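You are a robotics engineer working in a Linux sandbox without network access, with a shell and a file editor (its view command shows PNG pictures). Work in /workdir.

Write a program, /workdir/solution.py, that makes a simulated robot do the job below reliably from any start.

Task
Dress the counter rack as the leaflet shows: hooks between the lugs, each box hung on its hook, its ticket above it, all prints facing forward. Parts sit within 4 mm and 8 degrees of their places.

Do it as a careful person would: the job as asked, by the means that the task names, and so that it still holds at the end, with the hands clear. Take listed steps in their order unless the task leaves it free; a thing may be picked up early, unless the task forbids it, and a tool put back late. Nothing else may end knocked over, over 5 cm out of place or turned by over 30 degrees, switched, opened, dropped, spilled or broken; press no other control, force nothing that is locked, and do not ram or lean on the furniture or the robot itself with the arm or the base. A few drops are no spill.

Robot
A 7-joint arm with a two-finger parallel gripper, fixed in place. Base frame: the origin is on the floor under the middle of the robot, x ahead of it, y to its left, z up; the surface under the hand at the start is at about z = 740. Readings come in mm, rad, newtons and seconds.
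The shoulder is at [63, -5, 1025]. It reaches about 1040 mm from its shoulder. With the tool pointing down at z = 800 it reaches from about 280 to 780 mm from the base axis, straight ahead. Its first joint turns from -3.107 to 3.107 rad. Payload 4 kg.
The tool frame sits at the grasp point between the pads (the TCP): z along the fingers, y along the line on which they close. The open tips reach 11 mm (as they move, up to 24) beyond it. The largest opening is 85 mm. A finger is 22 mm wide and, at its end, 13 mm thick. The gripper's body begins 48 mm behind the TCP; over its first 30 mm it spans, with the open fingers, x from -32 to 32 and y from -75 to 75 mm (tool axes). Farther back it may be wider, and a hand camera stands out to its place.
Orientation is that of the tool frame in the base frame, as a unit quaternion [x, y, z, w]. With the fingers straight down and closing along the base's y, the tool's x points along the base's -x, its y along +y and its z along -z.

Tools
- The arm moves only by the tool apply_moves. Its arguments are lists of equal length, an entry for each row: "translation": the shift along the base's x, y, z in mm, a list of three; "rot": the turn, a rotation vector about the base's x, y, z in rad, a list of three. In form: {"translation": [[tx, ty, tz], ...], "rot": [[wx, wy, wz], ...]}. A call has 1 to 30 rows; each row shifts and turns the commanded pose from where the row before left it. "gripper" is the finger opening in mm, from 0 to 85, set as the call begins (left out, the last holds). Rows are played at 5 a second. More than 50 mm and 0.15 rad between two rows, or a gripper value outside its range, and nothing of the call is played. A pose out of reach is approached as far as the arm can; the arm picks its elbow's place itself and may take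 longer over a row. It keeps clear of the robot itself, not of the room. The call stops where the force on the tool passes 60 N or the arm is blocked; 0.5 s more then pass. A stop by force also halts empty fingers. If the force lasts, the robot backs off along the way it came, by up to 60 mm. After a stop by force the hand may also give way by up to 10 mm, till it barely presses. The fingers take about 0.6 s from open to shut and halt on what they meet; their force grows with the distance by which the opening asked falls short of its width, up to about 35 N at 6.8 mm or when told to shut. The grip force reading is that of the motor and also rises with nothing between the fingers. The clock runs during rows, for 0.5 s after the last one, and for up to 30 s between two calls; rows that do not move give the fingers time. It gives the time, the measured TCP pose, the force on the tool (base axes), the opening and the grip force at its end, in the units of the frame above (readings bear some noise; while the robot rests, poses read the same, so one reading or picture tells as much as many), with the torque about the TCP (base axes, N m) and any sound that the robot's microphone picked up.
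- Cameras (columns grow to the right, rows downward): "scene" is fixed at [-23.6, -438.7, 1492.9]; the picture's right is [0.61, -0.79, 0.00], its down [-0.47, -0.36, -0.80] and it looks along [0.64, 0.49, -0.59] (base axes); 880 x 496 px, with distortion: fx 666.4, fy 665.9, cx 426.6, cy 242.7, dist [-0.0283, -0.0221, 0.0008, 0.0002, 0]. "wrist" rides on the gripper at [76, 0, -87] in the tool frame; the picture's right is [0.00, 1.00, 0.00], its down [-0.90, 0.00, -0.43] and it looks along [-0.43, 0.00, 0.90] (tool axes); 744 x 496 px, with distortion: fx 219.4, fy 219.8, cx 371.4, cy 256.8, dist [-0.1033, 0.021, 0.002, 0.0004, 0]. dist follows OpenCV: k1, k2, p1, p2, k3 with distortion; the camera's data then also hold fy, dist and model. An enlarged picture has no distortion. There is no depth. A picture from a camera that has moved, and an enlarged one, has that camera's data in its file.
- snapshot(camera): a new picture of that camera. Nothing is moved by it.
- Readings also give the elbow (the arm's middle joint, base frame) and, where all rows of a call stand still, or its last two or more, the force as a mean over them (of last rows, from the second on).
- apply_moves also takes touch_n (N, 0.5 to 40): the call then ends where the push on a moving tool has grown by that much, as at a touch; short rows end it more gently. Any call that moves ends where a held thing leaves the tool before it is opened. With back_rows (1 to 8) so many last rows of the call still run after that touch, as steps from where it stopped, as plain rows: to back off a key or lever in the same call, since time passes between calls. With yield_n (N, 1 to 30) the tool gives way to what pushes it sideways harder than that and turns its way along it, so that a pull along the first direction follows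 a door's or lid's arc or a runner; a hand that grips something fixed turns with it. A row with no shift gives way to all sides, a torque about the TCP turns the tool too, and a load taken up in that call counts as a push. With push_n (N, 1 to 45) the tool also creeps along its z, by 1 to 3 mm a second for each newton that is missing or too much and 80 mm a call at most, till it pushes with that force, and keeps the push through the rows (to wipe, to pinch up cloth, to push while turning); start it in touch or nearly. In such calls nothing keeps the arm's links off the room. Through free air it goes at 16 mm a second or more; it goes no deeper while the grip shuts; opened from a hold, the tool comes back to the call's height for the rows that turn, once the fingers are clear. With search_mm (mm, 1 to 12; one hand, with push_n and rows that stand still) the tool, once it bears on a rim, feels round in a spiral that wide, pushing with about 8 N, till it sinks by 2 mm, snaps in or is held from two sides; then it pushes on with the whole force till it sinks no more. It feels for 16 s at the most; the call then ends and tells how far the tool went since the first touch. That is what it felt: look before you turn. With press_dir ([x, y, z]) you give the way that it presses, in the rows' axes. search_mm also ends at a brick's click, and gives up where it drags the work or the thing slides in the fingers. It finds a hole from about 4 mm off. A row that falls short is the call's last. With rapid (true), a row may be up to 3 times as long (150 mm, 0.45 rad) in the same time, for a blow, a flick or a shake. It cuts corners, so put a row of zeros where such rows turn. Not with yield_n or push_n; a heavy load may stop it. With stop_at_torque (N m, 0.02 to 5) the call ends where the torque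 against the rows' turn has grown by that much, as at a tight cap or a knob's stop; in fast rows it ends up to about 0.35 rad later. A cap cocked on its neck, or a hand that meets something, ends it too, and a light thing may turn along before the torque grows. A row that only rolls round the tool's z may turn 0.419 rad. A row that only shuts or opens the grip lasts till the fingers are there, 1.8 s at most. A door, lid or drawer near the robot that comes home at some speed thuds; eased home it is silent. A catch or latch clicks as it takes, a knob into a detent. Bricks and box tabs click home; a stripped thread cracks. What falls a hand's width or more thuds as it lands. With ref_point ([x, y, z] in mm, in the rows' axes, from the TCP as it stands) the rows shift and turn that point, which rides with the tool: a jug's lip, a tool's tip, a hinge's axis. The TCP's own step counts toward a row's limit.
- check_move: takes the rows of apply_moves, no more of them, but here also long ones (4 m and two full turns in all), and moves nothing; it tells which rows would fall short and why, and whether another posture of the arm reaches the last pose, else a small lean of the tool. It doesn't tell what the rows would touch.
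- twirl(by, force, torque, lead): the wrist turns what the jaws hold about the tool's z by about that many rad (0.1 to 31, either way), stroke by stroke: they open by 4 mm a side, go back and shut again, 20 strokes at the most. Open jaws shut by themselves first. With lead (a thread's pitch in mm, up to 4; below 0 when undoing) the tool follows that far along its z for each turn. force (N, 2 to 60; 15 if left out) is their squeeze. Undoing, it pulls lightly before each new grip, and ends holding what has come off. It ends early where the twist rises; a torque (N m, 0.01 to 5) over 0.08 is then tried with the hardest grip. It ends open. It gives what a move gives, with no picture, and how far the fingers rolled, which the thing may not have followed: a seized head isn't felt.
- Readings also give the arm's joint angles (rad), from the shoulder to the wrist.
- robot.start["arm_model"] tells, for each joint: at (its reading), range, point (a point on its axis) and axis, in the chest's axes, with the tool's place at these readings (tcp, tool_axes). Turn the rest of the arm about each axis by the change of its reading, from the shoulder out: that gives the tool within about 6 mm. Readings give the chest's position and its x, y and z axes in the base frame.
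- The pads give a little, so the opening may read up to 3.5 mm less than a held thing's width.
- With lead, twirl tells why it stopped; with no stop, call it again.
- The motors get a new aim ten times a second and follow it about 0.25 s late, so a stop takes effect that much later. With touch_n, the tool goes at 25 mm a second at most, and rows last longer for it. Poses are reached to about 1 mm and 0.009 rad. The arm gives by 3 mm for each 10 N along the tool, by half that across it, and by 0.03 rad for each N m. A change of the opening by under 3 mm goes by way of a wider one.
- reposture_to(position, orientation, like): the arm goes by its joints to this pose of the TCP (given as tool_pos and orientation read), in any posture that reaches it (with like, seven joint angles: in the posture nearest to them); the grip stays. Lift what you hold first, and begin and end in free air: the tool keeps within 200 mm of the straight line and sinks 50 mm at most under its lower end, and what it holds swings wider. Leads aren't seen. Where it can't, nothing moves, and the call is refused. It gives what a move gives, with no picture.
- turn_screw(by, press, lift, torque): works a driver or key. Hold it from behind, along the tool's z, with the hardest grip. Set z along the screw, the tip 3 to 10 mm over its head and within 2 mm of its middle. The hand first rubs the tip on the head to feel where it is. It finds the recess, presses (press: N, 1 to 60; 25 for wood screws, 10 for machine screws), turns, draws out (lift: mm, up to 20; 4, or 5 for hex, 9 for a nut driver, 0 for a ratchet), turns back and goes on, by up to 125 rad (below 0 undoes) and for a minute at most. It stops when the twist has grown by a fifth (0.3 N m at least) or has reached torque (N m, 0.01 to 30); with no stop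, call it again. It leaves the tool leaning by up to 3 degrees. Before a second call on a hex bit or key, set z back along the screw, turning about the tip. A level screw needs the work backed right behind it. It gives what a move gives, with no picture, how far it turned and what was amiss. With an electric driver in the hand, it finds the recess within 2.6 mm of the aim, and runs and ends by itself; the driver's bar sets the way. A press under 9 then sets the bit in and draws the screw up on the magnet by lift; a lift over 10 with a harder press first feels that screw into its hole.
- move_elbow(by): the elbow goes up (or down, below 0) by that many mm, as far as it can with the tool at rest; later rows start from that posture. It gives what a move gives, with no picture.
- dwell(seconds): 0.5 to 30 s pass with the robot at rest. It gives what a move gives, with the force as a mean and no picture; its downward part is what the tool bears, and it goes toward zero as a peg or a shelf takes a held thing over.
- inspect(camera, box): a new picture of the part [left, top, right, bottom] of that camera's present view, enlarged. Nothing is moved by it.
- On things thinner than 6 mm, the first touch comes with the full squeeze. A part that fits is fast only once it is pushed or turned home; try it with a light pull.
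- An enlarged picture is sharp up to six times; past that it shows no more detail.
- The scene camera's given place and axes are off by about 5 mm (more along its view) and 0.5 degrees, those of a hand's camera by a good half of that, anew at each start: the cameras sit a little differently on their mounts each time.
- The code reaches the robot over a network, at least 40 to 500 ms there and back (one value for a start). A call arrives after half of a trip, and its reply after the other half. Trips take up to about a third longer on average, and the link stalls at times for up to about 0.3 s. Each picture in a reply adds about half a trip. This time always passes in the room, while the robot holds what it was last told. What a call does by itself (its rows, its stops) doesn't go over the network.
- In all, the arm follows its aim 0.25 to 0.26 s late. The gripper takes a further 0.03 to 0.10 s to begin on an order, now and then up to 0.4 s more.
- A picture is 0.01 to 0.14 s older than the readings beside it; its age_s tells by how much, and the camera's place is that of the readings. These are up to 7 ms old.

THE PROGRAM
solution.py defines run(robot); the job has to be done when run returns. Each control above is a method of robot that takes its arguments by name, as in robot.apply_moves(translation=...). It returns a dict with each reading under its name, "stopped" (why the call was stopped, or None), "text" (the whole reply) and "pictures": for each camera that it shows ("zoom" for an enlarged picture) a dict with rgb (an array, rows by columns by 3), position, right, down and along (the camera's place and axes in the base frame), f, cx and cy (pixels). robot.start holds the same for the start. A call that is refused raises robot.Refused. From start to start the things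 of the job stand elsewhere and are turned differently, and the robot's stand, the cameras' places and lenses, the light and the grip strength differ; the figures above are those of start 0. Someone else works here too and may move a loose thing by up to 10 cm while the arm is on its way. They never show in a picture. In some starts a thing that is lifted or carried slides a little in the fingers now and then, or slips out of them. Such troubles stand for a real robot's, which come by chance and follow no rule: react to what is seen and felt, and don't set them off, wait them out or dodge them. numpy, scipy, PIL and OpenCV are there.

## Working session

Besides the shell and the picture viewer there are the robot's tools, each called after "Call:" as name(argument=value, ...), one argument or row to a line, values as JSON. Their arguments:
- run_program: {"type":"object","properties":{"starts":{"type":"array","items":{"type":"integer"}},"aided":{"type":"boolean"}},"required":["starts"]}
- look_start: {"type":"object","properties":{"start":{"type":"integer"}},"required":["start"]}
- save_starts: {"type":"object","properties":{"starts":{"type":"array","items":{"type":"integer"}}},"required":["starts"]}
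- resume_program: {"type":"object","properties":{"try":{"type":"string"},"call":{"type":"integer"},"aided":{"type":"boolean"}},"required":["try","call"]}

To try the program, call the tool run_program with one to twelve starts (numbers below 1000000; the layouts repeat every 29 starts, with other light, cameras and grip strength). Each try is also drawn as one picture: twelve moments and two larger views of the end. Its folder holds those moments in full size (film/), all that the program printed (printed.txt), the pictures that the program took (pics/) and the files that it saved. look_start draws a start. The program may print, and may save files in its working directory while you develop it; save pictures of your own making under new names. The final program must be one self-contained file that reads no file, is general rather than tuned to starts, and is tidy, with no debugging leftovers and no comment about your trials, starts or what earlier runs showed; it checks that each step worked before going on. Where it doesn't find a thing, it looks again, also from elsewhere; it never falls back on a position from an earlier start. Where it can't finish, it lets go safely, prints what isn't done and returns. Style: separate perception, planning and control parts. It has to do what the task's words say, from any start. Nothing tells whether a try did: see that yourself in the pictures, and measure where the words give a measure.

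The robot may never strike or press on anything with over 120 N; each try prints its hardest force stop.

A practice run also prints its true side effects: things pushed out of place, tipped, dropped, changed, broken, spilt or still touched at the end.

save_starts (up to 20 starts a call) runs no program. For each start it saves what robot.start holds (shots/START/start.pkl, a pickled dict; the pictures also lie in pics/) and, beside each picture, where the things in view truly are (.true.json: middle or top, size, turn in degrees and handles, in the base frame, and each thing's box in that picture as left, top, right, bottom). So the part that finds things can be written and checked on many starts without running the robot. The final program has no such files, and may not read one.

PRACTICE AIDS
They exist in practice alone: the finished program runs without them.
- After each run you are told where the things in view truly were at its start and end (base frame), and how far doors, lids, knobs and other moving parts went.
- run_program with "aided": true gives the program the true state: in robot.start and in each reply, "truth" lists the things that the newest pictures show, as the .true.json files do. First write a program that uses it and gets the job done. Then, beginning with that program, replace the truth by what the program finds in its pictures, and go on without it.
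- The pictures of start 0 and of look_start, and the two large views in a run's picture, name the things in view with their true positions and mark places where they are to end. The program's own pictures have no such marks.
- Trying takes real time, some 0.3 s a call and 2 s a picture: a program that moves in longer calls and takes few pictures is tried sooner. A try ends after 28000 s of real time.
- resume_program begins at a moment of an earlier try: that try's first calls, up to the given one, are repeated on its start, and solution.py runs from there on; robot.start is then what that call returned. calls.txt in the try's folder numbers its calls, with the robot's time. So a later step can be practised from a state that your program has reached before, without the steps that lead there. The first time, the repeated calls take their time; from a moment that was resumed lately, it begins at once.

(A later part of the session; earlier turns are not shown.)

```bash
cd /workdir; cat src/e_scene.py src/k_arm.py; cat src/m_control.py
```

```text
# ======================================================================================
# What is known of the table, and where the parts belong
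# ======================================================================================

class Scene:
    """`rack` is the rack's place; `table` is where it first stood, and the rest of the room is known from there."""

    def __init__(self):
        self.rack = self.table = None
        self.hooks = [a_hook(f"{side} hook") for side in ("left", "middle", "right")]
        self.boxes, self.tickets = [a_box(colour) for colour in ORDER], [a_ticket(colour) for colour in ORDER]
        self.holders = holders()
        self.parts = self.hooks + self.boxes + self.tickets
        self.things = self.boxes + self.holders + self.tickets + self.hooks
        for index, part in enumerate(self.parts):
            part.seat = index % 3

    def move_rack(self, place):
        """Note a new place of the rack; what is on it goes with it."""
        for part in self.parts:
            if part.done:
                part.place = place @ inverse(self.rack) @ part.place
        self.rack = place

    def blocks(self, *but):
        """The blocks of the rack and of all known things but these."""
        rack = [] if self.rack is None else placed(RACK.blocks, self.rack)
        return rack + [block for thing in self.things if thing not in but for block in thing.blocks()]

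    def taken(self, *but):
        """The blocks of the known parts but these."""
        return [block for part in self.parts if part not in but for block in part.blocks()]

    def obstacles(self, *but, table=True):
        """Those blocks, and the table with what else stands on and around it: the leaflet, the things at
        its left end, the next table and the wall."""
        if self.rack is None:
            return [Block((-2000, -2000, 0), (2000, 2000, TABLE_Z + 270))]
        left, right, front, back = FREE_TABLE
        room = [Block((-1500, front - 100, -200), (1500, back + 100, 0)),
                Block((-1200, 0, 0), (-125, 200, 285), pose((0, 58, 0), (-0.3, 0, 0))),
                Block((-1200, front, 0), (left - 10, back, 150)), Block((right + 20, front, 0), (1200, back, 40)),
                Block((-1500, back, 0), (1500, back + 100, 1200))]
        return self.blocks(*but) + placed(room if table else room[1:], self.rack if self.table is None else self.table)

    def seat(self, index):
        return self.rack @ pose(((index - 1) * PITCH, 0, BAR_TOP))

    def goal(self, part):
        """Where the leaflet has this part."""
        below = PRONG_Z - HANGS_BELOW - HOOK_DIP * HANGS_AHEAD
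        offset = {"hook": (0, 0, 0), "box": (0, -HANGS_AHEAD, below), "ticket": (0, 0, HEAD_TOP)}[part.kind]
        return self.seat(part.seat) @ pose(offset)

    def lost_at_rack(self, part):
        """Whether a part was last seen so near its place that it may have fallen into it, or onto its box."""
        return part in self.parts and part.last_seen is not None and apart(part.last_seen, self.goal(part))[0] < 150

    def dipped(self, hook):
        """Where a hook on the bar is once its box has tipped it forward."""
        along = (inverse(self.goal(hook)) @ hook.place)[0, 3]
        return self.goal(hook) @ pose((along, -0.7, 0.15), HOOK_DIP * RIGHT)

    def way_in(self, part):
        """The places through which a part passes onto the rack."""
        if part.kind == "hook":
            return [self.goal(part) @ pose(height * UP) for height in (PLATE + 10, PLATE / 2, 0)]
        hook = self.hooks[part.seat].place
        if part.kind == "ticket":
            return [hook @ pose((0, 0, HEAD_TOP + height)) for height in (TONGUE + 10, 0)]
        slips_back = 2.5
        prong = [PRONG_TIP + 15 * FRONT, PRONG_TIP, (0, PRONG_BEND + 2, PRONG_Z), (0, -HANGS_AHEAD - slips_back, PRONG_Z)]
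        places = [pose(apply(hook, point) + HOLE_MIDDLE * DOWN, self.rack[:3, :3]) for point in prong]
        return places + [shifted(places[-1], (HANGS_BELOW - HOLE_MIDDLE) * DOWN)]

    def way_out(self, part):
        """The places through which a part came to where it is; it leaves through them backwards."""
        if part.kind == "box" and self.hooks[part.seat].done and apart(part.place, self.goal(part))[0] < 35:
            way = [pose(place[:3, 3], part.place[:3, :3]) for place in self.way_in(part)[:3]]
            return way + [shifted(part.place, 5 * UP), part.place]
        hung = part.kind != "box" and part.place[2, 2] > 0.9
        lift = 15 if not hung else PLATE + 10 if part.kind == "hook" else TONGUE + 10
        return [shifted(part.place, lift * UP), part.place]

    def misfit(self, part):
        """How far a part is from its place, as a share of what is allowed.  A ticket's place goes with its hook."""
        corners, goal = corners_of(part.shape.blocks), self.goal(part)
        middle, turned = (corners.min(axis=0) + corners.max(axis=0)) / 2, apart(part.place, goal)[1]
        if part.kind == "ticket" and self.hooks[part.seat].done:
            goal = self.way_in(part)[-1]
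        off = np.linalg.norm(apply(part.place, middle) - apply(goal, middle))
        return max(off / MOST_OFF[part.kind], turned / MOST_TURNED)


# ======================================================================================
# Planning: the arm's postures
# ======================================================================================

def tool_turn(heading, tilt):
    """The tool's rotation with the fingers leaning by tilt toward heading, the camera on that side."""
    c, s, ct, st = np.cos(heading), np.sin(heading), np.cos(tilt), np.sin(tilt)
    x, z = np.array([c * ct, s * ct, st]), np.array([c * st, s * st, -ct])
    return np.column_stack([x, np.cross(z, x), z])


class Kinematics:
    """The arm as a shoulder, an elbow and a wrist, with its lengths taken from the robot's own model.
    The third joint swivels the elbow; for a given swivel the other joints follow in closed form."""

    SWIVELS = np.array([0.0, 0.35, -0.35, 0.7, -0.7, 1.1, -1.1])
    SENSES = np.array([UP, BACK, DOWN, BACK, DOWN, BACK, DOWN])
    MAST = np.array([-115.0, 162.0])        # seen from the shoulder

    def __init__(self, start):
        model = start["arm_model"]
        chest = pose(start["chest position"], np.array(start["chest axes"]).T)
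        self.low, self.high = np.array(model["range"]).T
        points = apply(chest, np.vstack([model["point"], model["tcp"]]))
        self.shoulder = np.array([*points[0, :2], points[1, 2]])
        turns = self._turns(np.array(model["at"]))
        upper, fore = (points[3] - self.shoulder) @ turns[2], (points[5] - points[3]) @ turns[3]
        aside = (points[2] - self.shoulder) @ turns[1][:, 1]
        self.upper, self.fore = upper[2], fore[2]
        self.offsets = aside, (points[5] - points[2]) @ turns[3][:, 1]
        self.hand = (points[7] - points[5]) @ turns[6][:, 2]

    def _turns(self, joints):
        turns = [Rotation.from_rotvec(joints[..., i, None] * self.SENSES[i]).as_matrix() for i in range(7)]
        return list(itertools.accumulate(turns, np.matmul))

    def _wrist(self, swivel, bend):
        """The wrist's place, seen from the shoulder with the first two joints at zero."""
        out, (a, b) = self.fore * np.sin(bend), self.offsets
        return np.stack([out * np.cos(swivel) + b * np.sin(swivel), a + b * np.cos(swivel) - out * np.sin(swivel),
                         self.upper + self.fore * np.cos(bend)], axis=-1)

    def tools(self, joints):
        """The tool's poses for rows of joint angles."""
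        turns, out = self._turns(joints), np.tile(np.eye(4), (len(joints), 1, 1))
        wrist = self.shoulder + (turns[1] @ self._wrist(joints[:, 2], joints[:, 3])[..., None])[..., 0]
        out[:, :3, :3], out[:, :3, 3] = turns[6] * (-1, -1, 1), wrist + self.hand * turns[6][..., 2]
        return out

    def joints(self, tools, swivel):
        """Joint angles for these poses of the tool; the elbow is straight where one is out of reach."""
        wrist, (a, b) = tools[:, :3, 3] - self.hand * tools[:, :3, 2] - self.shoulder, self.offsets
        rest = (wrist ** 2).sum(axis=1) - self.upper ** 2 - self.fore ** 2 - a * a - b * b - 2 * a * b * np.cos(swivel)
        along, across = 2 * self.fore * self.upper, -2 * self.fore * a * np.sin(swivel)
        bend = np.arctan2(across, along) + np.arccos(np.clip(rest / np.hypot(along, across), -1, 1))
        x, y, z = self._wrist(swivel, bend).T
        out = np.sqrt(np.maximum(wrist[:, 0] ** 2 + wrist[:, 1] ** 2 - y * y, 1.0))
        joints = np.zeros((len(tools), 7))
        joints[:, :4] = np.column_stack([bearing(wrist.T) - np.arctan2(y, out),
                                         np.arctan2(out, wrist[:, 2]) - np.arctan2(x, z), 0 * x + swivel, bend])
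        m = np.swapaxes(self._turns(joints)[3], 1, 2) @ tools[:, :3, :3] * (-1, -1, 1)
        side = np.where(m[:, 0, 2] < 0, -1, 1)
        joints[:, 4] = -np.arctan2(side * m[:, 1, 2], side * m[:, 0, 2])
        joints[:, 5] = side * np.arccos(np.clip(m[:, 2, 2], -1, 1))
        joints[:, 6] = -np.arctan2(side * m[:, 2, 1], -side * m[:, 2, 0])
        return wrap(joints)

    def mast_room(self, joints):
        """How far the upper arm and the forearm stay from the robot's own camera mast, seen from above."""
        turn = self._turns(joints)[1]
        elbow = turn[:, :2] @ (0, self.offsets[0], self.upper)
        wrist = (turn @ self._wrist(joints[:, 2], joints[:, 3])[..., None])[:, :2, 0]
        points = np.concatenate([np.linspace(0 * elbow, elbow, 9), np.linspace(elbow, wrist, 9)])
        return np.linalg.norm(points - self.MAST, axis=-1).min(axis=0)

    def strain(self, joints):
        """How awkward postures are: near a joint's end or the mast, stretched, with a straight wrist
        or the elbow aside."""
        room, mast_room = np.minimum(joints - self.low, self.high - joints), self.mast_room(joints)
        strain = (0.5 * joints[:, 2] ** 2 + 8 * (np.maximum(0, 0.4 - room) ** 2).sum(axis=1)
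                  + 8 * np.maximum(0, 0.35 - np.abs(joints[:, 5])) ** 2 + 3 * np.maximum(0, 0.75 - joints[:, 3]) ** 2
                  + 0.002 * np.maximum(0, 140 - mast_room) ** 2)
        return np.where((room.min(axis=1) < 0.08) | (joints[:, 3] < 0.3) | (mast_room < 110), np.inf, strain)

    def posture(self, tools):
        """The strain of the easiest way to follow these poses, and its joint angles at each of them."""
        tools, count = np.array(tools), len(self.SWIVELS)
        joints = self.joints(np.tile(tools, (count, 1, 1)), np.repeat(self.SWIVELS, len(tools)))
        strain = self.strain(joints).reshape(count, -1).max(axis=1)
        joints = joints.reshape(count, -1, 7)
        strain[np.abs(np.diff(joints, axis=1)).max(axis=(1, 2), initial=0) > 1.2] = np.inf
        return strain.min(), joints[strain.argmin()]


# ======================================================================================
# Control: moving the arm and taking pictures
# ======================================================================================

class Arm:
    """The robot's calls in terms of poses.  While `width` is set, a thing that wide is in the fingers,
    and `load` lists its blocks in the tool frame."""

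    def __init__(self, robot):
        self.robot, self.width, self.load = robot, None, []
        self.kinematics = Kinematics(robot.start)
        self._read(robot.start)
        self.lens = View(robot.start["pictures"]["wrist"])
        self.mounts = [inverse(self.tool) @ self.lens.given]
        self.correction, self.grey = np.eye(4), None

    def _read(self, reply):
        self.tool = pose(reply["tool_pos"], Rotation.from_quat(reply["orientation"]).as_matrix())
        self.joints, self.gap, self.stopped = np.array(reply["joint angles"]), reply["finger_gap"], reply["stopped"]
        self.reply = reply  # DEV
        if self.width and self.gap < self.width - 5:
            self.width, self.load = None, []
            note("LOST", self, self.tool, "")  # DEV
            raise Trouble("a part slipped from the fingers")

    def _call(self, control, **arguments):
        try:
            self._read(getattr(self.robot, control)(**arguments))
        except self.robot.Refused as refusal:
            raise Refusal(f"{control} was refused: {refusal}") from refusal

    def _rows(self, shifts, turns, **options):
        self._call("apply_moves", translation=np.array(shifts).tolist(), rot=np.array(turns).tolist(), **options)

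    def move(self, *goals, speed=150.0, **options):
        """Go through these poses on straight lines; true if the way was not cut short."""
        shifts, turns = [], []
        for start, goal in zip((self.tool,) + goals, goals):
            shift, turn = goal[:3, 3] - start[:3, 3], turn_between(start, goal)
            rows = 1 + int(max(np.linalg.norm(shift) * 5 / speed, np.linalg.norm(turn) / 0.13))
            shifts += [shift / rows] * rows
            turns += [turn / rows] * rows
        for i in range(0, len(shifts), 30):
            self._rows(shifts[i:i + 30], turns[i:i + 30], **options)
            note("move", self, goals[-1], options)  # DEV
            if self.stopped:
                return False
        return not goals or apart(self.tool, goals[-1])[0] < 8

    def go(self, *goals, speed=150.0):
        """Go through these poses, and make up what an earlier push has left between aim and hand."""
        if not self.move(*goals, speed=speed) and (self.stopped or not self.move(goals[-1], speed=speed)):
            raise Trouble(f"a move was cut short: {self.stopped}")

    def feel(self, *goals, speed=20.0, force=4.0):
        """Go through these poses gently; true if nothing was touched on the way."""
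        return self.move(*goals, speed=speed, touch_n=force)

    def settle(self, goal, within=0.5):
        """Take out what is left of the distance to a goal in free air."""
        for _ in range(4):
            distance, angle = apart(self.tool, goal)
            if distance < within and angle < 0.006:
                break
            self.go(goal, speed=60.0)

    def grip(self, gap, **options):
        self.width, self.load = None, []
        self._rows(np.zeros((4, 3)), np.zeros((4, 3)), gripper=float(min(gap, 85.0)), **options)
        note("grip", self, self.tool, gap)  # DEV

    def swing(self, joints):
        """Go by the joints to this posture, in legs short enough to keep to the planned arc.
        Where a leg is refused, the tool follows the arc in straight pieces."""
        legs = int(np.ceil(np.max(np.abs(joints - self.joints) / (0.7, 0.5, 0.7, 0.7, 1.0, 1.0, 1.5)) - 0.01))
        for posture in np.linspace(self.joints, joints, legs + 1)[1:]:
            *arc, tool = self.kinematics.tools(np.linspace(self.joints, posture, 6)[1:])
            try:
                self._call("reposture_to", position=tool[:3, 3].tolist(), like=posture.tolist(),
                           orientation=Rotation.from_matrix(tool[:3, :3]).as_quat().tolist())
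            except Refusal:
                log("  REFUSED", self.joints, posture)  # DEV
                self.go(*arc, tool)
            note("swing", self, tool, f"{self.joints} off {np.abs(self.joints - posture).max():.2f}")  # DEV
            if self.stopped or apart(self.tool, tool)[0] > 15:
                raise Trouble(f"a swing was cut short: {self.stopped}")

    @property
    def mount(self):
        """The hand camera's reported pose in the tool frame, averaged over the pictures so far."""
        mounts = np.array(self.mounts)
        return pose(mounts[:, :3, 3].mean(axis=0), Rotation.from_matrix(mounts[:, :3, :3]).mean().as_matrix())

    def picture(self, points=None, margin=10.0):
        """A picture from the hand camera at rest: all of its view, or enlarged around these points."""
        self._call("dwell", seconds=0.5)
        if points is None:
            picture = self.robot.snapshot(camera="wrist")["pictures"]["wrist"]
        else:
            local, size = apply(inverse(self.tool @ self.mount @ self.correction), points), self.lens.size
            pixels, extra = self.lens.pixels(local), margin * self.lens.focal[0] / max(np.median(local[:, 2]), 50.0)
            half = size * np.clip(np.max((np.ptp(pixels, axis=0) / 2 + extra) / size), 1 / 12, 1 / 2)
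            middle = np.clip((pixels.min(axis=0) + pixels.max(axis=0)) / 2, half, size - half)
            box = [int(round(edge)) for edge in (*(middle - half), *(middle + half))]
            reply = self.robot.inspect(camera="wrist", box=box)
            picture = reply["pictures"]["zoom"]
            self.seen = reply.get("truth")  # DEV
        view = View(picture, self.correction, self.grey)
        self.mounts.append(inverse(self.tool) @ view.given)
        view.tool = view.given @ inverse(self.mount)
        view.hand = placed(hand_outline(self.gap), view.tool)
        keep_picture(view, picture, self)  # DEV
        return view


class Pilot:
    """Takes the hand, with what it holds, from place to place."""

    def __init__(self, arm, scene):
        self.arm, self.scene, self.planner = arm, scene, Planner(arm.kinematics, scene)

    def travel(self, goals, proceed=lambda: True):
        """Go to the first of these poses, in a posture from which the others can be followed.  Before it
        leaves free air the hand asks whether to proceed; true if it did."""
        arm = self.arm
        blocks = hand_blocks(round(arm.gap)) + arm.load
        way_out, joints, way_in = self.planner.route(arm.tool, arm.joints, goals, blocks, self.scene.obstacles())
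        arm.go(*way_out)
        arm.swing(joints)
        if not proceed():
            return False
        arm.go(*way_in, speed=100.0)
        return True

    def face(self, points, heading, slant, distance, subject=None):
        """Bring the hand camera to see these points from about this way and distance."""
        camera = self.arm.mount @ self.arm.correction
        self.travel([self.planner.viewpoint(points, camera, self.arm.load, heading, slant, distance, subject)])

    def look_here(self, points, margin=10.0):
        view = self.arm.picture(points, margin)
        view.hand += placed(self.arm.load, view.tool)
        return view

    def look(self, points, headings, slant, distance, subject=None, margin=10.0):
        """Pictures of these points, from as many of these headings as can be reached."""
        views = []
        for heading in headings:
            try:
                self.face(points, heading, slant, distance, subject)
            except Trouble as trouble:
                print(f"A view is left out: {trouble}")
                continue
            views.append(self.look_here(points, margin))
        return views
```

```bash
cd /workdir; cat src/l_plan.py
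```

```text
# ======================================================================================
# Planning: grips, routes and viewpoints
# ======================================================================================

STAND_OFF = 70.0            # the open hand comes and goes along its own axis by this much
CRUISE = 125.0              # loose things reach no higher above the table
OPENINGS = (16.0, 8.0)      # the fingers open by the first of these for which there is room

# Poses of the tool in a thing's frame that are all turned alike, each with what speaks against it.
Grips = namedtuple("Grips", "tools width costs")
# One move of a part: the grip (the tool in its frame) and, unless it goes onto the rack, its way to a rest.
Transfer = namedtuple("Transfer", "tool width rest")
# A pull on a part that no grip takes: the tool with its shut fingers on the part, and the shift along the table.
Drag = namedtuple("Drag", "tool shift")


class Trouble(Exception):
    """A step could not be planned, or did not go as planned."""


class Refusal(Trouble):
    """The robot did not take a call."""


def backed_off(tool):
    return tool @ pose(STAND_OFF * DOWN)


def hand_room(gap, tools, obstacles):
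    """How much room the hand has at these poses; all of it but the fingers is to keep a margin."""
    blocks = hand_blocks(round(gap))
    return clearance(blocks[:4] + placed(blocks[4:], np.eye(4), grow=3.0), tools, obstacles, far=10.0)


def approach_room(gap, tools, obstacles):
    """How much room the open hand has on its way to each of these poses."""
    ways = tools[:, None] @ nudge(grid([0], [0], np.linspace(0, -STAND_OFF, 4), [0], [0], [0]))
    return hand_room(gap, ways.reshape(-1, 4, 4), obstacles).reshape(-1, 4).min(axis=1)


def grips_across(shape, held, axis, point, bites, asides, favourite, cost=0.0):
    """Grips that close on a block along the thing's x or y axis, from all around that axis.  The finger tips
    reach beyond the point by the bites.  Wide contact is best, and a lean near the favourite one."""
    width, flat = 2 * held.half[axis], [1 - axis, 2]
    outline = held.corners()[Block.SIGNS[:, axis] > 0][[0, 1, 3, 2]][:, flat].astype(np.float32)
    pad = np.array([(-11, 0, 0), (11, 0, 0), (11, 0, -36), (-11, 0, -36)]) + tip_reach(width) * UP
    shifts = grid(asides, [0], np.subtract(bites, tip_reach(width)), [0], [0], [0])
    for lean, side in itertools.product(np.arange(-15, 17) * np.pi / 16, (1, -1)):
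        tools = pose(point, tool_turn((1 - axis) * np.pi / 2 + (side < 0) * np.pi, side * lean)) @ nudge(shifts)
        areas = np.array([cv2.intersectConvexConvex(outline, p[:, flat].astype(np.float32))[0]
                          for p in apply(tools, pad)])
        good = (areas > 0.04 * held.half[flat].prod() * 4 ** (held.half.min() > 2)) & (areas > 3)
        good &= approach_room(width + OPENINGS[1], tools, shape.blocks) > 2
        good &= clearance(hand_blocks(round(width))[4:], tools, shape.blocks) > 2
        if good.any():
            costs = cost + 0.5 * abs(lean - favourite) + 0.5 * np.log(600 / areas[good]) + 0.02 * np.abs(shifts[good, 0])
            yield Grips(tools[good], width, costs + 0.25 * (side * lean < 0))


@functools.lru_cache(maxsize=None)
def grips_on(kind, shape):
    first, lean = shape.blocks[0], np.pi / 8
    if kind == "hook":
        clip = Block((-HEAD_WIDTH / 2, -HEAD_DEPTH / 2, -18), (HEAD_WIDTH / 2, HEAD_DEPTH / 2, HEAD_TOP))
        return [*grips_across(shape, clip, 1, (0, 0, 0), np.arange(-2, 15, 2), (-5, 0, 5), 0.0),
                *grips_across(shape, first, 0, shape.middle, np.arange(-4, 9), (-9, -6, -3, 0, 3, 6, 9), lean, 0.3)]
    if kind == "box":
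        return [*grips_across(shape, first, 0, (0, 0, -22), np.arange(-4, 11, 2), (-4, 0, 4), lean),
                *grips_across(shape, first, 1, (0, 0, -25), np.arange(-4, 11, 4), (0,), 0.0, 0.5)]
    return list(grips_across(shape, first, 0, (0, 0, 20), np.arange(-12, 11.5, 0.5), (-6, 0, 6), lean))


class Planner:
    def __init__(self, kinematics, scene):
        self.kinematics, self.scene = kinematics, scene

    def efforts(self, grips, places, obstacles):
        """For each of these grips, how hard it is to hold a thing through the places, with the open hand
        coming or going at the last one; infinite where that cannot be done."""
        out, usual = np.full(len(grips.tools), np.inf), grips.tools[grips.costs.argmin()]
        tools = [places[0] @ usual, places[-1] @ usual]
        strain = np.inf if tools[1][2, 2] > 0.25 else self.kinematics.posture(tools + [backed_off(tools[1])])[0]
        if np.isfinite(strain):
            held = np.array(places)[:, None] @ grips.tools
            room = hand_room(grips.width, held.reshape(-1, 4, 4), obstacles).reshape(len(places), -1).min(axis=0)
            for extra, opening in enumerate(OPENINGS):
                untried = np.flatnonzero((room > 0.25) & np.isinf(out))
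                if len(untried):
                    free = untried[approach_room(grips.width + opening, held[-1, untried], obstacles) > 1.0]
                    out[free] = strain + 0.4 * extra + 0.05 * np.maximum(2 - room[free], 0)
        return out

    def usable(self, families, places, obstacles):
        """The grips that serve at these places, with the effort there added to their costs."""
        for grips in families:
            costs = grips.costs + self.efforts(grips, places, obstacles)
            if np.isfinite(costs).any():
                yield Grips(grips.tools[np.isfinite(costs)], grips.width, costs[np.isfinite(costs)])

    def opening(self, width, tool, obstacles):
        room = [approach_room(width + opening, tool[None], obstacles)[0] for opening in OPENINGS]
        return width + (OPENINGS[0] if room[0] > min(1.0, room[1] - 0.1) else OPENINGS[1])

    def handiness(self, part, points):
        """How far these points on the table are from everything else, less how awkward they are for the arm."""
        post, obstacles = [Block((-1, -1, 2), (1, 1, 60))], self.scene.obstacles(part, table=False)
        room = clearance(post, nudge(np.hstack([points, 0 * points])), obstacles, far=140.0)
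        return room - 0.25 * np.abs(np.linalg.norm((points - self.kinematics.shoulder)[:, :2], axis=1) - 480)

    def free_spots(self, part, count=3):
        points = apply(self.scene.table, grid(np.arange(-380, 310, 20), np.arange(-200, 1, 20), [0]))
        worth, spots = self.handiness(part, points), []
        for _ in range(count):
            spots.append(points[worth.argmax()])
            worth[np.linalg.norm(points - spots[-1], axis=1) < 90] = -np.inf
        return spots

    def rests(self, part):
        """Ways down to the part's rests, in free spots and turned all around."""
        others = self.scene.blocks(part)
        for spot, rest, turn in itertools.product(self.free_spots(part), part.halfway, np.arange(8) * np.pi / 4):
            place = pose(spot, turn * UP) @ rest
            if clearance(part.shape.blocks, place[None], others)[0] > 15:
                yield [shifted(place, 15 * UP), place]

    def can_leave(self, part, place, tool, width):
        load = hand_blocks(round(width)) + placed(part.shape.blocks, inverse(tool))
        return bool(self.escapes(place @ tool, load, self.scene.obstacles(part)))

    def best_grip(self, part, families, *hovers):
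        """The cheapest of these grips with which the part gets into free air from each of these places."""
        for grips in sorted(families, key=lambda grips: grips.costs.min()):
            tool = grips.tools[grips.costs.argmin()]
            if all(self.can_leave(part, hover, tool, grips.width) for hover in hovers):
                return grips.costs.min(), tool, grips.width
        return np.inf, None, None

    def stations(self, part, obstacles):
        """Ways down to rests, each with the least cost of getting the part from there onto the rack, in up to
        three moves; cheapest first.  A ticket that is set down leaning back falls over with its print up."""
        families, ways = grips_on(part.kind, part.shape), list(self.rests(part))
        *efforts, at_rack = [np.concatenate([self.efforts(grips, way, obstacles) for grips in families])
                             for way in ways + [self.scene.way_in(part)]]
        takes = np.reshape(efforts, (len(ways), len(at_rack))) + np.concatenate([grips.costs for grips in families])
        onward, steps = (takes + at_rack).min(axis=1), np.array([(takes + at).min(axis=1) for at in efforts])
        for index, way in enumerate(ways):
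            if part.kind == "ticket" and abs(way[-1][2, 1]) < 0.9:
                onward[index], steps[:, index] = 5.0, np.inf
        for _ in range(2 if ways else 0):
            onward = np.minimum(onward, (steps + onward[:, None] + 1).min(axis=0))
        return [(onward[index], ways[index]) for index in np.argsort(onward)]

    def transfer(self, part):
        """The next move of a part: onto the rack, or else to the best rest on the way; None if no grip takes it."""
        obstacles, way_out, way_in = self.scene.obstacles(part), self.scene.way_out(part), self.scene.way_in(part)
        picks = list(self.usable(grips_on(part.kind, part.shape), way_out, obstacles))
        least, tool, width = self.best_grip(part, self.usable(picks, way_in, obstacles), way_out[0], way_in[0])
        best = Transfer(tool, width, None)
        for onward, way in self.stations(part, obstacles) if picks and least > 4 else ():
            if onward + 1 + min(grips.costs.min() for grips in picks) >= least:
                break
            cost, tool, width = self.best_grip(part, self.usable(picks, way, obstacles), way_out[0], way[0])
            if cost + onward + 1 < least:
                least, best = cost + onward + 1, Transfer(tool, width, way)
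        return best if np.isfinite(least) else None

    def presses(self, part, obstacles):
        """Poses in which the shut fingers can come down on a part; those near its middle and upright first."""
        middle, found = part.middle(), []
        for x, y in grid((0, -14, 14), (0, -14, 14)):
            eye = middle + (x, y, 200)
            depth = min(block.entry(eye, DOWN) for block in part.blocks())
            for heading, tilt in grid(np.arange(16) * np.pi / 8, np.arange(-3, 6) / 4) if np.isfinite(depth) else ():
                tool = pose(eye + depth * DOWN, tool_turn(heading, tilt)) @ pose((11 * np.sign(tilt), 0, -tip_reach(0)))
                found.append((0.05 * np.hypot(x, y) + abs(tilt - 0.2), tool))
        tools = np.array([tool for _, tool in sorted(found, key=lambda item: item[0])])
        return tools[approach_room(0, pose(4 * UP) @ tools, obstacles + part.blocks()) > 1.0]

    def drag(self, part):
        """How a part that lies about can be drawn to where there is more room; None if it cannot."""
        scene, foot = self.scene, np.array([*part.middle()[:2], TABLE_Z])
        if part.middle()[2] > TABLE_Z + 60 or (part.kind == "ticket" and part.place[2, 2] > 0.9):
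            return None
        obstacles, (left, right, front, back) = scene.obstacles(part), FREE_TABLE
        tools, lifted = self.presses(part, obstacles), shifted(part.place, 4 * UP)
        shifts = np.array([length * pose(turn=angle * UP)[:3, 0]
                           for length, angle in grid((40, 80, 120, 170), np.arange(24) * np.pi / 12)])
        x, y, _ = apply(inverse(scene.table), foot + shifts).T
        gains = self.handiness(part, foot + shifts) - self.handiness(part, foot[None]) - 0.1 * np.hypot(*shifts.T[:2])
        gains[(x < left) | (x > right) | (y < front + 70) | (y > back)] = -np.inf
        for shift in shifts[np.argsort(-gains)][:np.sum(gains > 5)] if len(tools) else ():
            room = clearance(part.shape.blocks, between([lifted, shifted(lifted, shift)], 8.0), obstacles)
            if room.min() < min(room[0], 3.0) - 0.5:
                continue
            ways = between([pose(2 * UP), pose(2 * UP + shift)])[:, None] @ tools
            free = hand_room(0, ways.reshape(-1, 4, 4), obstacles).reshape(len(ways), -1).min(axis=0) > 1.0
            for tool in tools[free & (approach_room(0, pose(4 * UP) @ ways[-1], obstacles) > 1.0)]:
                ends = [backed_off(tool), tool, shifted(tool, shift), backed_off(shifted(tool, shift))]
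                if self.kinematics.posture(ends)[0] < 2 and all(
                        self.escapes(shifted(end, 6 * UP), hand_blocks(0), scene.obstacles()) for end in ends[::3]):
                    return Drag(tool, shift)
        return None

    def put_down(self, part, tool, width):
        """A way to set a held part down in a free spot."""
        grips, obstacles = Grips(tool[None], width, np.zeros(1)), self.scene.obstacles(part)
        ways = list(self.rests(part))
        efforts = [self.efforts(grips, [way[0], shifted(way[1], 2 * UP)], obstacles)[0] - (way[1] @ tool)[2, 2] ** 2
                   for way in ways]
        if not np.isfinite(efforts).any():
            raise Trouble(f"there is no room to set the {part.name} down")
        return ways[int(np.argmin(efforts))]

    def free_air(self, obstacles):
        return obstacles + [Block((-2000, -2000, 0), (2000, 2000, TABLE_Z + CRUISE))]

    def escapes(self, tool, load, obstacles, margin=20.0):
        """Short straight ways from a pose into free air, as lists of poses, shortest first."""
        home = unit((self.kinematics.shoulder - tool[:3, 3]) * (1, 1, 0))
        asides = [0 * UP, -50 * tool[:3, 2], *(110 * pose(turn=a * UP)[:3, :3] @ home for a in (0, 0.8, -0.8))]
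        least, found = min(clearance(load, tool[None], obstacles)[0] - 0.5, 6.0), []
        for aside, slope in itertools.product(asides, (0.0, 0.6)):
            corner = shifted(tool, aside)
            if clearance(load, between([tool, corner]), obstacles).min() < least:
                continue
            tops = np.array([shifted(corner, height * (UP + slope * home)) for height in np.arange(0, 271, 15.0)])
            passable = np.minimum.accumulate(clearance(load, tops, obstacles)) >= least
            free = np.flatnonzero(passable & (clearance(load, tops, self.free_air(obstacles)) > margin))
            for index in free[:7:3]:
                way = [tool] + [corner] * bool(aside.any()) + [tops[index]] * bool(index)
                if np.isfinite(self.kinematics.posture(way)[0]) or len(way) == 1:
                    found.append((1.5 * np.linalg.norm(aside) + 15 * index * (1 + slope), way))
            if len(found) >= 6:
                break
        return sorted(found, key=lambda item: item[0])

    def route(self, tool, joints, goals, load, obstacles):
        """How the hand and its load get to the first of the goals, in a posture that lets the others follow:
        the poses of a straight way out, the joint angles to swing to, and the poses of a straight way in."""
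        kinematics, free_air, arrivals = self.kinematics, self.free_air(obstacles), []
        for length, way in self.escapes(goals[0], load, obstacles):
            strain, postures = kinematics.posture(way[::-1] + list(goals[1:]))
            if np.isfinite(strain):
                arrivals.append((length + 100 * strain, postures[0], way[::-1][1:]))
        pairs = itertools.product(self.escapes(tool, load, obstacles), arrivals)
        for (_, way_out), (_, end, way_in) in sorted(pairs, key=lambda pair: pair[0][0] + pair[1][0]):
            before, after = kinematics.joints(np.array([tool, way_out[-1]]), joints[2])
            line = np.linspace(joints + wrap(after - before), end, 40)
            if clearance(load, kinematics.tools(line), free_air).min() > 15:
                return way_out[1:], end, way_in
        raise Trouble("no free route")

    def viewpoint(self, points, camera, load, heading, slant, distance, subject=None):
        """A pose of the tool from which its camera sees these points, from about this way and distance."""
        middle, obstacles = np.mean(points, axis=0), self.free_air(self.scene.obstacles())
        blockers, best = self.scene.blocks(subject), (np.inf, None)
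        wishes = grid((0, 0.35, -0.35, 0.8, -0.8, 1.4, -1.4, 2.2, -2.2), (0, 0.2, -0.2, 0.4), (0, 60, -50, 130))
        wishes = sorted((0.8 * abs(a) + 1.5 * abs(b) + 0.003 * abs(c), a, b, c) for a, b, c in wishes)
        for cost, turned, lower, farther in wishes:
            if cost >= best[0]:
                break
            turn = tool_turn(heading + turned, slant + lower + 0.15)
            eye = middle - (distance + farther) * tool_turn(heading + turned, slant + lower)[:, 2]
            tool = pose(eye - turn @ camera[:3, 3], turn)
            cost += self.kinematics.posture([tool])[0]
            if cost < best[0] and clearance(hand_blocks(85) + load, tool[None], obstacles)[0] > 30:
                if subject is not None and blockers:
                    cost += 3 * np.any([block.hides(eye, points) for block in blockers], axis=0).mean()
                best = min(best, (cost, tool), key=lambda item: item[0])
        if best[1] is None:
            raise Trouble("no viewpoint within reach")
        return best[1]
```

```bash
cd /workdir; cat src/n_lookout.py
```

```text
# ======================================================================================
# Control: looking for things, and looking whether they are where they should be
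# ======================================================================================

LIKELY = 0.42               # the least score of a search that is worth a closer look


class Lookout:
    def __init__(self, pilot):
        self.pilot, self.arm, self.scene = pilot, pilot.arm, pilot.scene

    @property
    def ahead(self):
        """The heading from the rack's front toward its back."""
        return bearing(self.scene.rack[:3, 1])

    def stand_back(self):
        self.pilot.face(apply(self.scene.rack, [(0, -110, 0)]), self.ahead, 0.3, 460.0)

    def _overviews(self):
        """Pictures of the whole table, from both cameras and with the arm in various places."""
        for heading in (None, 0.0, 0.8, -0.8, 1.5, -1.5):
            if heading is not None:
                spot = pose(TABLE_Z * UP, heading * UP) @ pose(560 * RIGHT)
                yield from self.pilot.look(apply(spot, grid((-450, 450), (-450, 450), [0])), [heading], 0.3, 520.0)
            yield View(self.arm.robot.snapshot(camera="scene")["pictures"]["scene"])

    def find_rack(self):
        """Find the rack, and with it the hand camera's true place.  What hangs on the rack goes with it."""
        scene, before, rack = self.scene, self.scene.rack, Thing("rack", RACK, "yellow")
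        label_rest = [pose(-np.mean(LABEL[2:]) * BACK)]
        table = ground(pose(TABLE_Z * UP), (-1000, 1000, -1000, 1000), 10.0, [])
        for overview in self._overviews():
            fits = search(rack, label_rest, [overview], table, step=10.0)
            log("RACK", [round(float(f.score), 2) for f in fits])  # DEV
            if not fits or fits[0].score < LIKELY:
                continue
            scene.move_rack(pose([*fits[0].place[:2, 3], TABLE_Z], bearing(fits[0].place[:3, 0]) * UP))
            points = apply(scene.rack, [(x, y, z) for x in (-135, 135) for y, z in ((-90, 0), (0, LUG_TOP))])
            views = self.pilot.look(points, self.ahead + np.array([-1.4, 0, 1.4]), 0.1, 290.0, margin=20.0)
            if len(views) > 1:
                place, correction, support = calibrate(views, scene.rack, scene.taken())
                log("CALIB", place.tolist(), correction[:3, 3], turn_between(np.eye(4), correction) * 1000, support)  # DEV
                if support > (0.8 if before is None else 0.65):
                    scene.move_rack(place)
                    if before is None:
                        scene.table, self.arm.correction = place, correction
                    return
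            scene.move_rack(before)
        raise Trouble("the rack was not found")

    def rack_stands(self, views=None):
        """Whether the rack is still where it was, as seen in these views or from where the hand is.
        If it is, its place is sharpened."""
        scene = self.scene
        views = views or [self.pilot.look_here(corners_of(placed(RACK.blocks, scene.rack)))]
        fit = refine(RACK, views, about(scene.rack, RACK, 2.0, 0.2, 0.001, 0.01), scene.taken())
        log(f"  RACK again {fit.score:.2f} {fit.support:.2f}", rel(scene.rack, fit.place), rack_error(views, fit.place))  # DEV
        if not fit.sure or apart(fit.place, scene.rack)[0] > 2.5:
            return False
        x, y, _ = (inverse(scene.rack) @ fit.place)[:3, 3]
        scene.rack = scene.rack @ nudge(0.3 * np.array([x, y, 0, 0, 0, turn_between(scene.rack, fit.place)[2]]))
        return True

    def _tiles(self, y, slant):
        table = self.scene.table
        tiles = [apply(table, grid((x - 190, x + 190), (y - 195, y + 195), [0])) for x in (-300, -150, 0, 150, 280)]
        nearer_first = 1 if apply(inverse(table), self.arm.tool[:3, 3])[0] < 0 else -1
        views = [view for tile in tiles[::nearer_first]
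                 for view in self.pilot.look(tile, [bearing(table[:3, 1])], slant, 430.0)]
        if len(views) < 3:
            raise Trouble("the table cannot be looked over")
        self.arm.grey = np.median([plain_grey(view.rgb) for view in views], axis=0)
        for view in views:
            view.grey = self.arm.grey
        return views

    def _ticket_views(self):
        """A picture along the ticket holder, in which the tickets show their faces."""
        holder = self.scene.holders[1]
        if holder.place is None or all(ticket.done for ticket in self.scene.tickets):
            return []
        along = holder.place[:3, 1] * np.sign(holder.place[:3, 1] @ self.scene.table[:3, 1])
        return self.pilot.look(corners_of(holder.blocks()), [bearing(along)], 0.5, 340.0, holder, 45.0)

    def fit(self, thing, views, place, slide=2.0, sink=0.4, lean=0.02, turn=0.03, blockers=()):
        """The thing's fit near a place, in those of the views that show it."""
        views, others = showing(views, apply(place, thing.shape.middle), -30) or views, self.scene.blocks(thing)
        guess = about(place, thing.shape, slide, sink, lean, turn)
        fit = refine(thing.shape, views, guess, others + list(blockers), (2.5, 1.0) if slide > 1 else (1.0,))
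        if thing.kind != "hook":
            fit = fit._replace(place=levelled(fit.place, thing.shape, others))
        show(thing, views, fit, place)  # DEV
        return fit

    def survey(self):
        """Look over the table: check what is known and seek what is not."""
        scene = self.scene
        if self.arm.gap < 80:
            self.stand_back()
            self.arm.grip(85)
        views = self._tiles(-95, 0.3)
        if not self.rack_stands(views):
            self.find_rack()
        self._recheck(scene.boxes + scene.holders + scene.hooks, views)
        self._seek_all(scene.boxes + scene.holders, views)
        views += self._ticket_views()
        self._recheck(scene.tickets, views)
        self._seek_all(scene.tickets + scene.hooks, views)
        for elsewhere in ((90, 0.3), (-60, 0.75)):
            if any(part.place is None and part.tries < MOST_TRIES for part in scene.parts):
                self._seek_all(scene.things, self._tiles(*elsewhere))

    def _recheck(self, things, views):
        for thing in things:
            if thing.place is not None and not thing.done and showing(views, thing.middle()):
                fit = self.fit(thing, views, thing.place)
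                thing.place = fit.place
                if not fit.sure:
                    thing.lose()

    def _searches(self, thing):
        """Where to seek a thing, likeliest first: rests, and a frame with an area in it."""
        scene = self.scene
        holder = {"hook": scene.holders[0], "ticket": scene.holders[1]}.get(thing.kind)
        if holder is not None and holder.place is not None:
            area = (-80, 80, -5, 5) if thing.kind == "hook" else (-5, 5, -50, 50)
            yield thing.laid_out, pose(holder.place[:3, 3], bearing(holder.place[:3, 0]) * UP), area
        elif thing.last_seen is None or thing.kind in ("box", "holder"):
            yield thing.laid_out, scene.table, FREE_TABLE
        if thing.kind == "ticket" and scene.lost_at_rack(thing):
            yield thing.fallen, scene.rack @ pose((0, -HANGS_AHEAD, TAB_LEVEL)), (-120, 120, -25, 25)
        if thing.fallen and thing.last_seen is not None:
            x, y, _ = apply(inverse(scene.table) @ thing.last_seen, thing.shape.middle)
            yield thing.fallen, scene.table, (x - 160, x + 160, y - 160, y + 160)
        if thing.fallen:
            yield thing.fallen, scene.table, np.add(FREE_TABLE, (-60, 150, 0, 0))

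    def _seek_all(self, things, views):
        for thing in things:
            if thing.place is None and self.scene.lost_at_rack(thing):
                self.judge(thing, self.front_views([thing]), self.scene.goal(thing))
            if thing.place is None and thing.tries < MOST_TRIES:
                thing.place = self._seek(thing, views)

    def _seek(self, thing, views):
        scene, best = self.scene, Fit(None, 0.0, 0.0)
        for rests, frame, area in self._searches(thing):
            loose = rests is thing.fallen
            fits = self._search(thing, rests, views, frame, area, 5.0)
            log("SEEK", thing.name, loose, [(round(float(f.score), 2), where(scene, f.place)) for f in fits])  # DEV
            for rough in (fit for fit in fits[:3] if fit.score > LIKELY):
                fit = None if loose else self._right_way_round(thing, self.fit(thing, views, rough.place), views)
                if fit is None or fit.worth < 1.4:
                    fit = self._look_closely(thing, rough.place, frame[2, 3] if loose else None)
                if fit.worth > 1.35:
                    return fit.place
                if fit.worth > max(best.worth, 1.25 if loose else 0.0):
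                    best = fit
        return best.place if best.sure else None

    def _search(self, thing, rests, views, frame, area, step):
        others, on_table = self.scene.blocks(thing), frame[2, 3] < TABLE_Z + CRUISE
        points = ground(frame, area, step, others if rests is thing.fallen else [])
        return search(thing, rests, views, points, others, self.scene.taken(thing) if on_table else [], step)

    def _leaning_fit(self, thing, views, place):
        """The fit of a thing that may lean on something, followed for as long as it gets better."""
        best = Fit(place, 0.0, 0.0)
        for lean in (0.05, 0.12, 0.12, 0.06):
            fit = self.fit(thing, views, best.place, 1.5, 1.5, lean, 0.05)
            if fit.worth < best.worth + 0.01 and lean > 0.1:
                break
            best = max(best, fit, key=lambda fit: fit.worth)
        if thing.kind == "ticket":
            turned_over = self.fit(thing, views, best.place @ pose(turn=np.pi * UP), 1.0, 1.0, 0.03, 0.03)
            best = max(best, turned_over, key=lambda fit: fit.worth + fit.score)
        return best

    def _right_way_round(self, thing, fit, views):
        """For a box, the fit with its print on the side where the views show it; None if they do not tell."""
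        vote = print_ahead(thing, fit.place, views, self.scene.blocks(thing)) if thing.kind == "box" else 1.0
        if abs(vote) < 0.6:
            return None
        return fit if vote > 0 else self.fit(thing, views, fit.place @ pose(turn=np.pi * UP))

    def _look_closely(self, thing, place, floor):
        """A thing's fit near a place, from two close views, and from more if a box's print does not show.
        With the height of a floor, the thing may lie on that in any way."""
        middle, broad = apply(place, thing.shape.middle), place[:3, 1]
        heading = bearing(middle - self.arm.kinematics.shoulder)
        if thing.kind == "box" and abs(broad[2]) < 0.6:
            heading += wrap(2 * (bearing(broad) - heading)) / 2
        points = apply(place, corners_of(thing.shape.blocks))
        views = self.pilot.look(points, [heading - 0.5, heading + 0.5], 0.55, 320.0, thing, 25.0)
        if floor is not None and views:
            fits = self._search(thing, thing.fallen, views, pose([*middle[:2], floor]), (-24, 24, -24, 24), 4.0)
            fits = [self._leaning_fit(thing, views, start) for start in [place] + [fit.place for fit in fits[:3]]]
        else:
            fits = [self.fit(thing, views, place)] if views else []
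        fit = max(fits, key=lambda fit: fit.worth + fit.score, default=Fit(place, 0.0, 0.0))
        for turned in (0, np.pi):
            if fit.sure and self._right_way_round(thing, fit, views) is None:
                views += self.pilot.look(points, [bearing(fit.place[:3, 1]) + turned], 0.8, 290.0, thing, 25.0)
        return self._right_way_round(thing, fit, views) or fit

    def confirm(self, part):
        """Check from where the hand is that a part has not moved, and sharpen its place.
        A view in which the part is hidden tells nothing."""
        view, others = self.pilot.look_here(corners_of(part.blocks()), 14.0), self.scene.blocks(part)
        edges = apply(part.place, part.shape.edges_seen(apply(inverse(part.place), view.eye))[0])
        if view.sees(edges, others).mean() < 0.25:
            return
        fit = self.fit(part, [view], part.place)
        if not fit.sure or apart(fit.place, part.place)[0] > 6:
            part.lose()
            raise Trouble(f"the {part.name} is not as it was seen before")
        part.place = fit.place
        if part.kind == "box" and print_ahead(part, fit.place, [view], others) < -0.35:
            part.place = fit.place @ pose(turn=np.pi * UP)
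            raise Trouble(f"the {part.name} has its print on the other side")

    def front_views(self, parts):
        points = np.vstack([apply(self.scene.goal(part), corners_of(part.shape.blocks)) for part in parts])
        return self.pilot.look(points, [self.ahead - 0.5, self.ahead + 0.5], 0.8, 290.0, margin=15.0)

    def judge(self, part, views, place):
        """Find a part near a place on the rack and note whether it sits as it should."""
        if not views:
            return
        fit = self.fit(part, views, place, 2.5, 1.5, 0.06, 0.04)
        if fit.worth < 1.4 and part.kind == "box":
            fit = max(fit, self.fit(part, views, place, 12.0, 4.0, 0.08, 0.15), key=lambda fit: fit.worth)
        if fit.worth < 1.8 and part.kind == "ticket":
            tipped = self.scene.goal(part) @ pose(2.5 * FRONT, 0.12 * RIGHT)
            fit = max(fit, self.fit(part, views, tipped, 1.5, 1.0, 0.04, 0.03), key=lambda fit: fit.worth + fit.score)
        if not fit.sure:
            log("  JUDGE", part.name, "not there")  # DEV
            return part.lose()
        part.place = (self._right_way_round(part, fit, views) or fit).place
        part.done = self.scene.misfit(part) < (1.0 if part.done else 0.95)
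        log("  JUDGE", part.name, f"{fit.score:.2f} misfit {self.scene.misfit(part):.2f}", rel(self.scene.goal(part), part.place))  # DEV

    def check(self, part, place):
        """Judge a part that was let go on the rack: from where the hand is and, in doubt, from the front."""
        self.judge(part, [self.pilot.look_here(apply(place, corners_of(part.shape.blocks)), 14.0)], place)
        if not part.done and (part.place is None or part.kind != "ticket"):
            self.judge(part, self.front_views([part]), place)

    def check_rack(self):
        """Judge all that is on the rack, from the front.  A hook is hidden by its box and vouched for by it."""
        self.stand_back()
        if not self.rack_stands():
            self.find_rack()
        for seat in range(3):
            parts = [part for part in self.scene.parts if part.seat == seat and part.done]
            views = self.front_views(parts) if parts else []
            for part in parts[::-1]:
                if part.kind != "hook" or not self.scene.boxes[seat].done:
                    self.judge(part, views, part.place)
```

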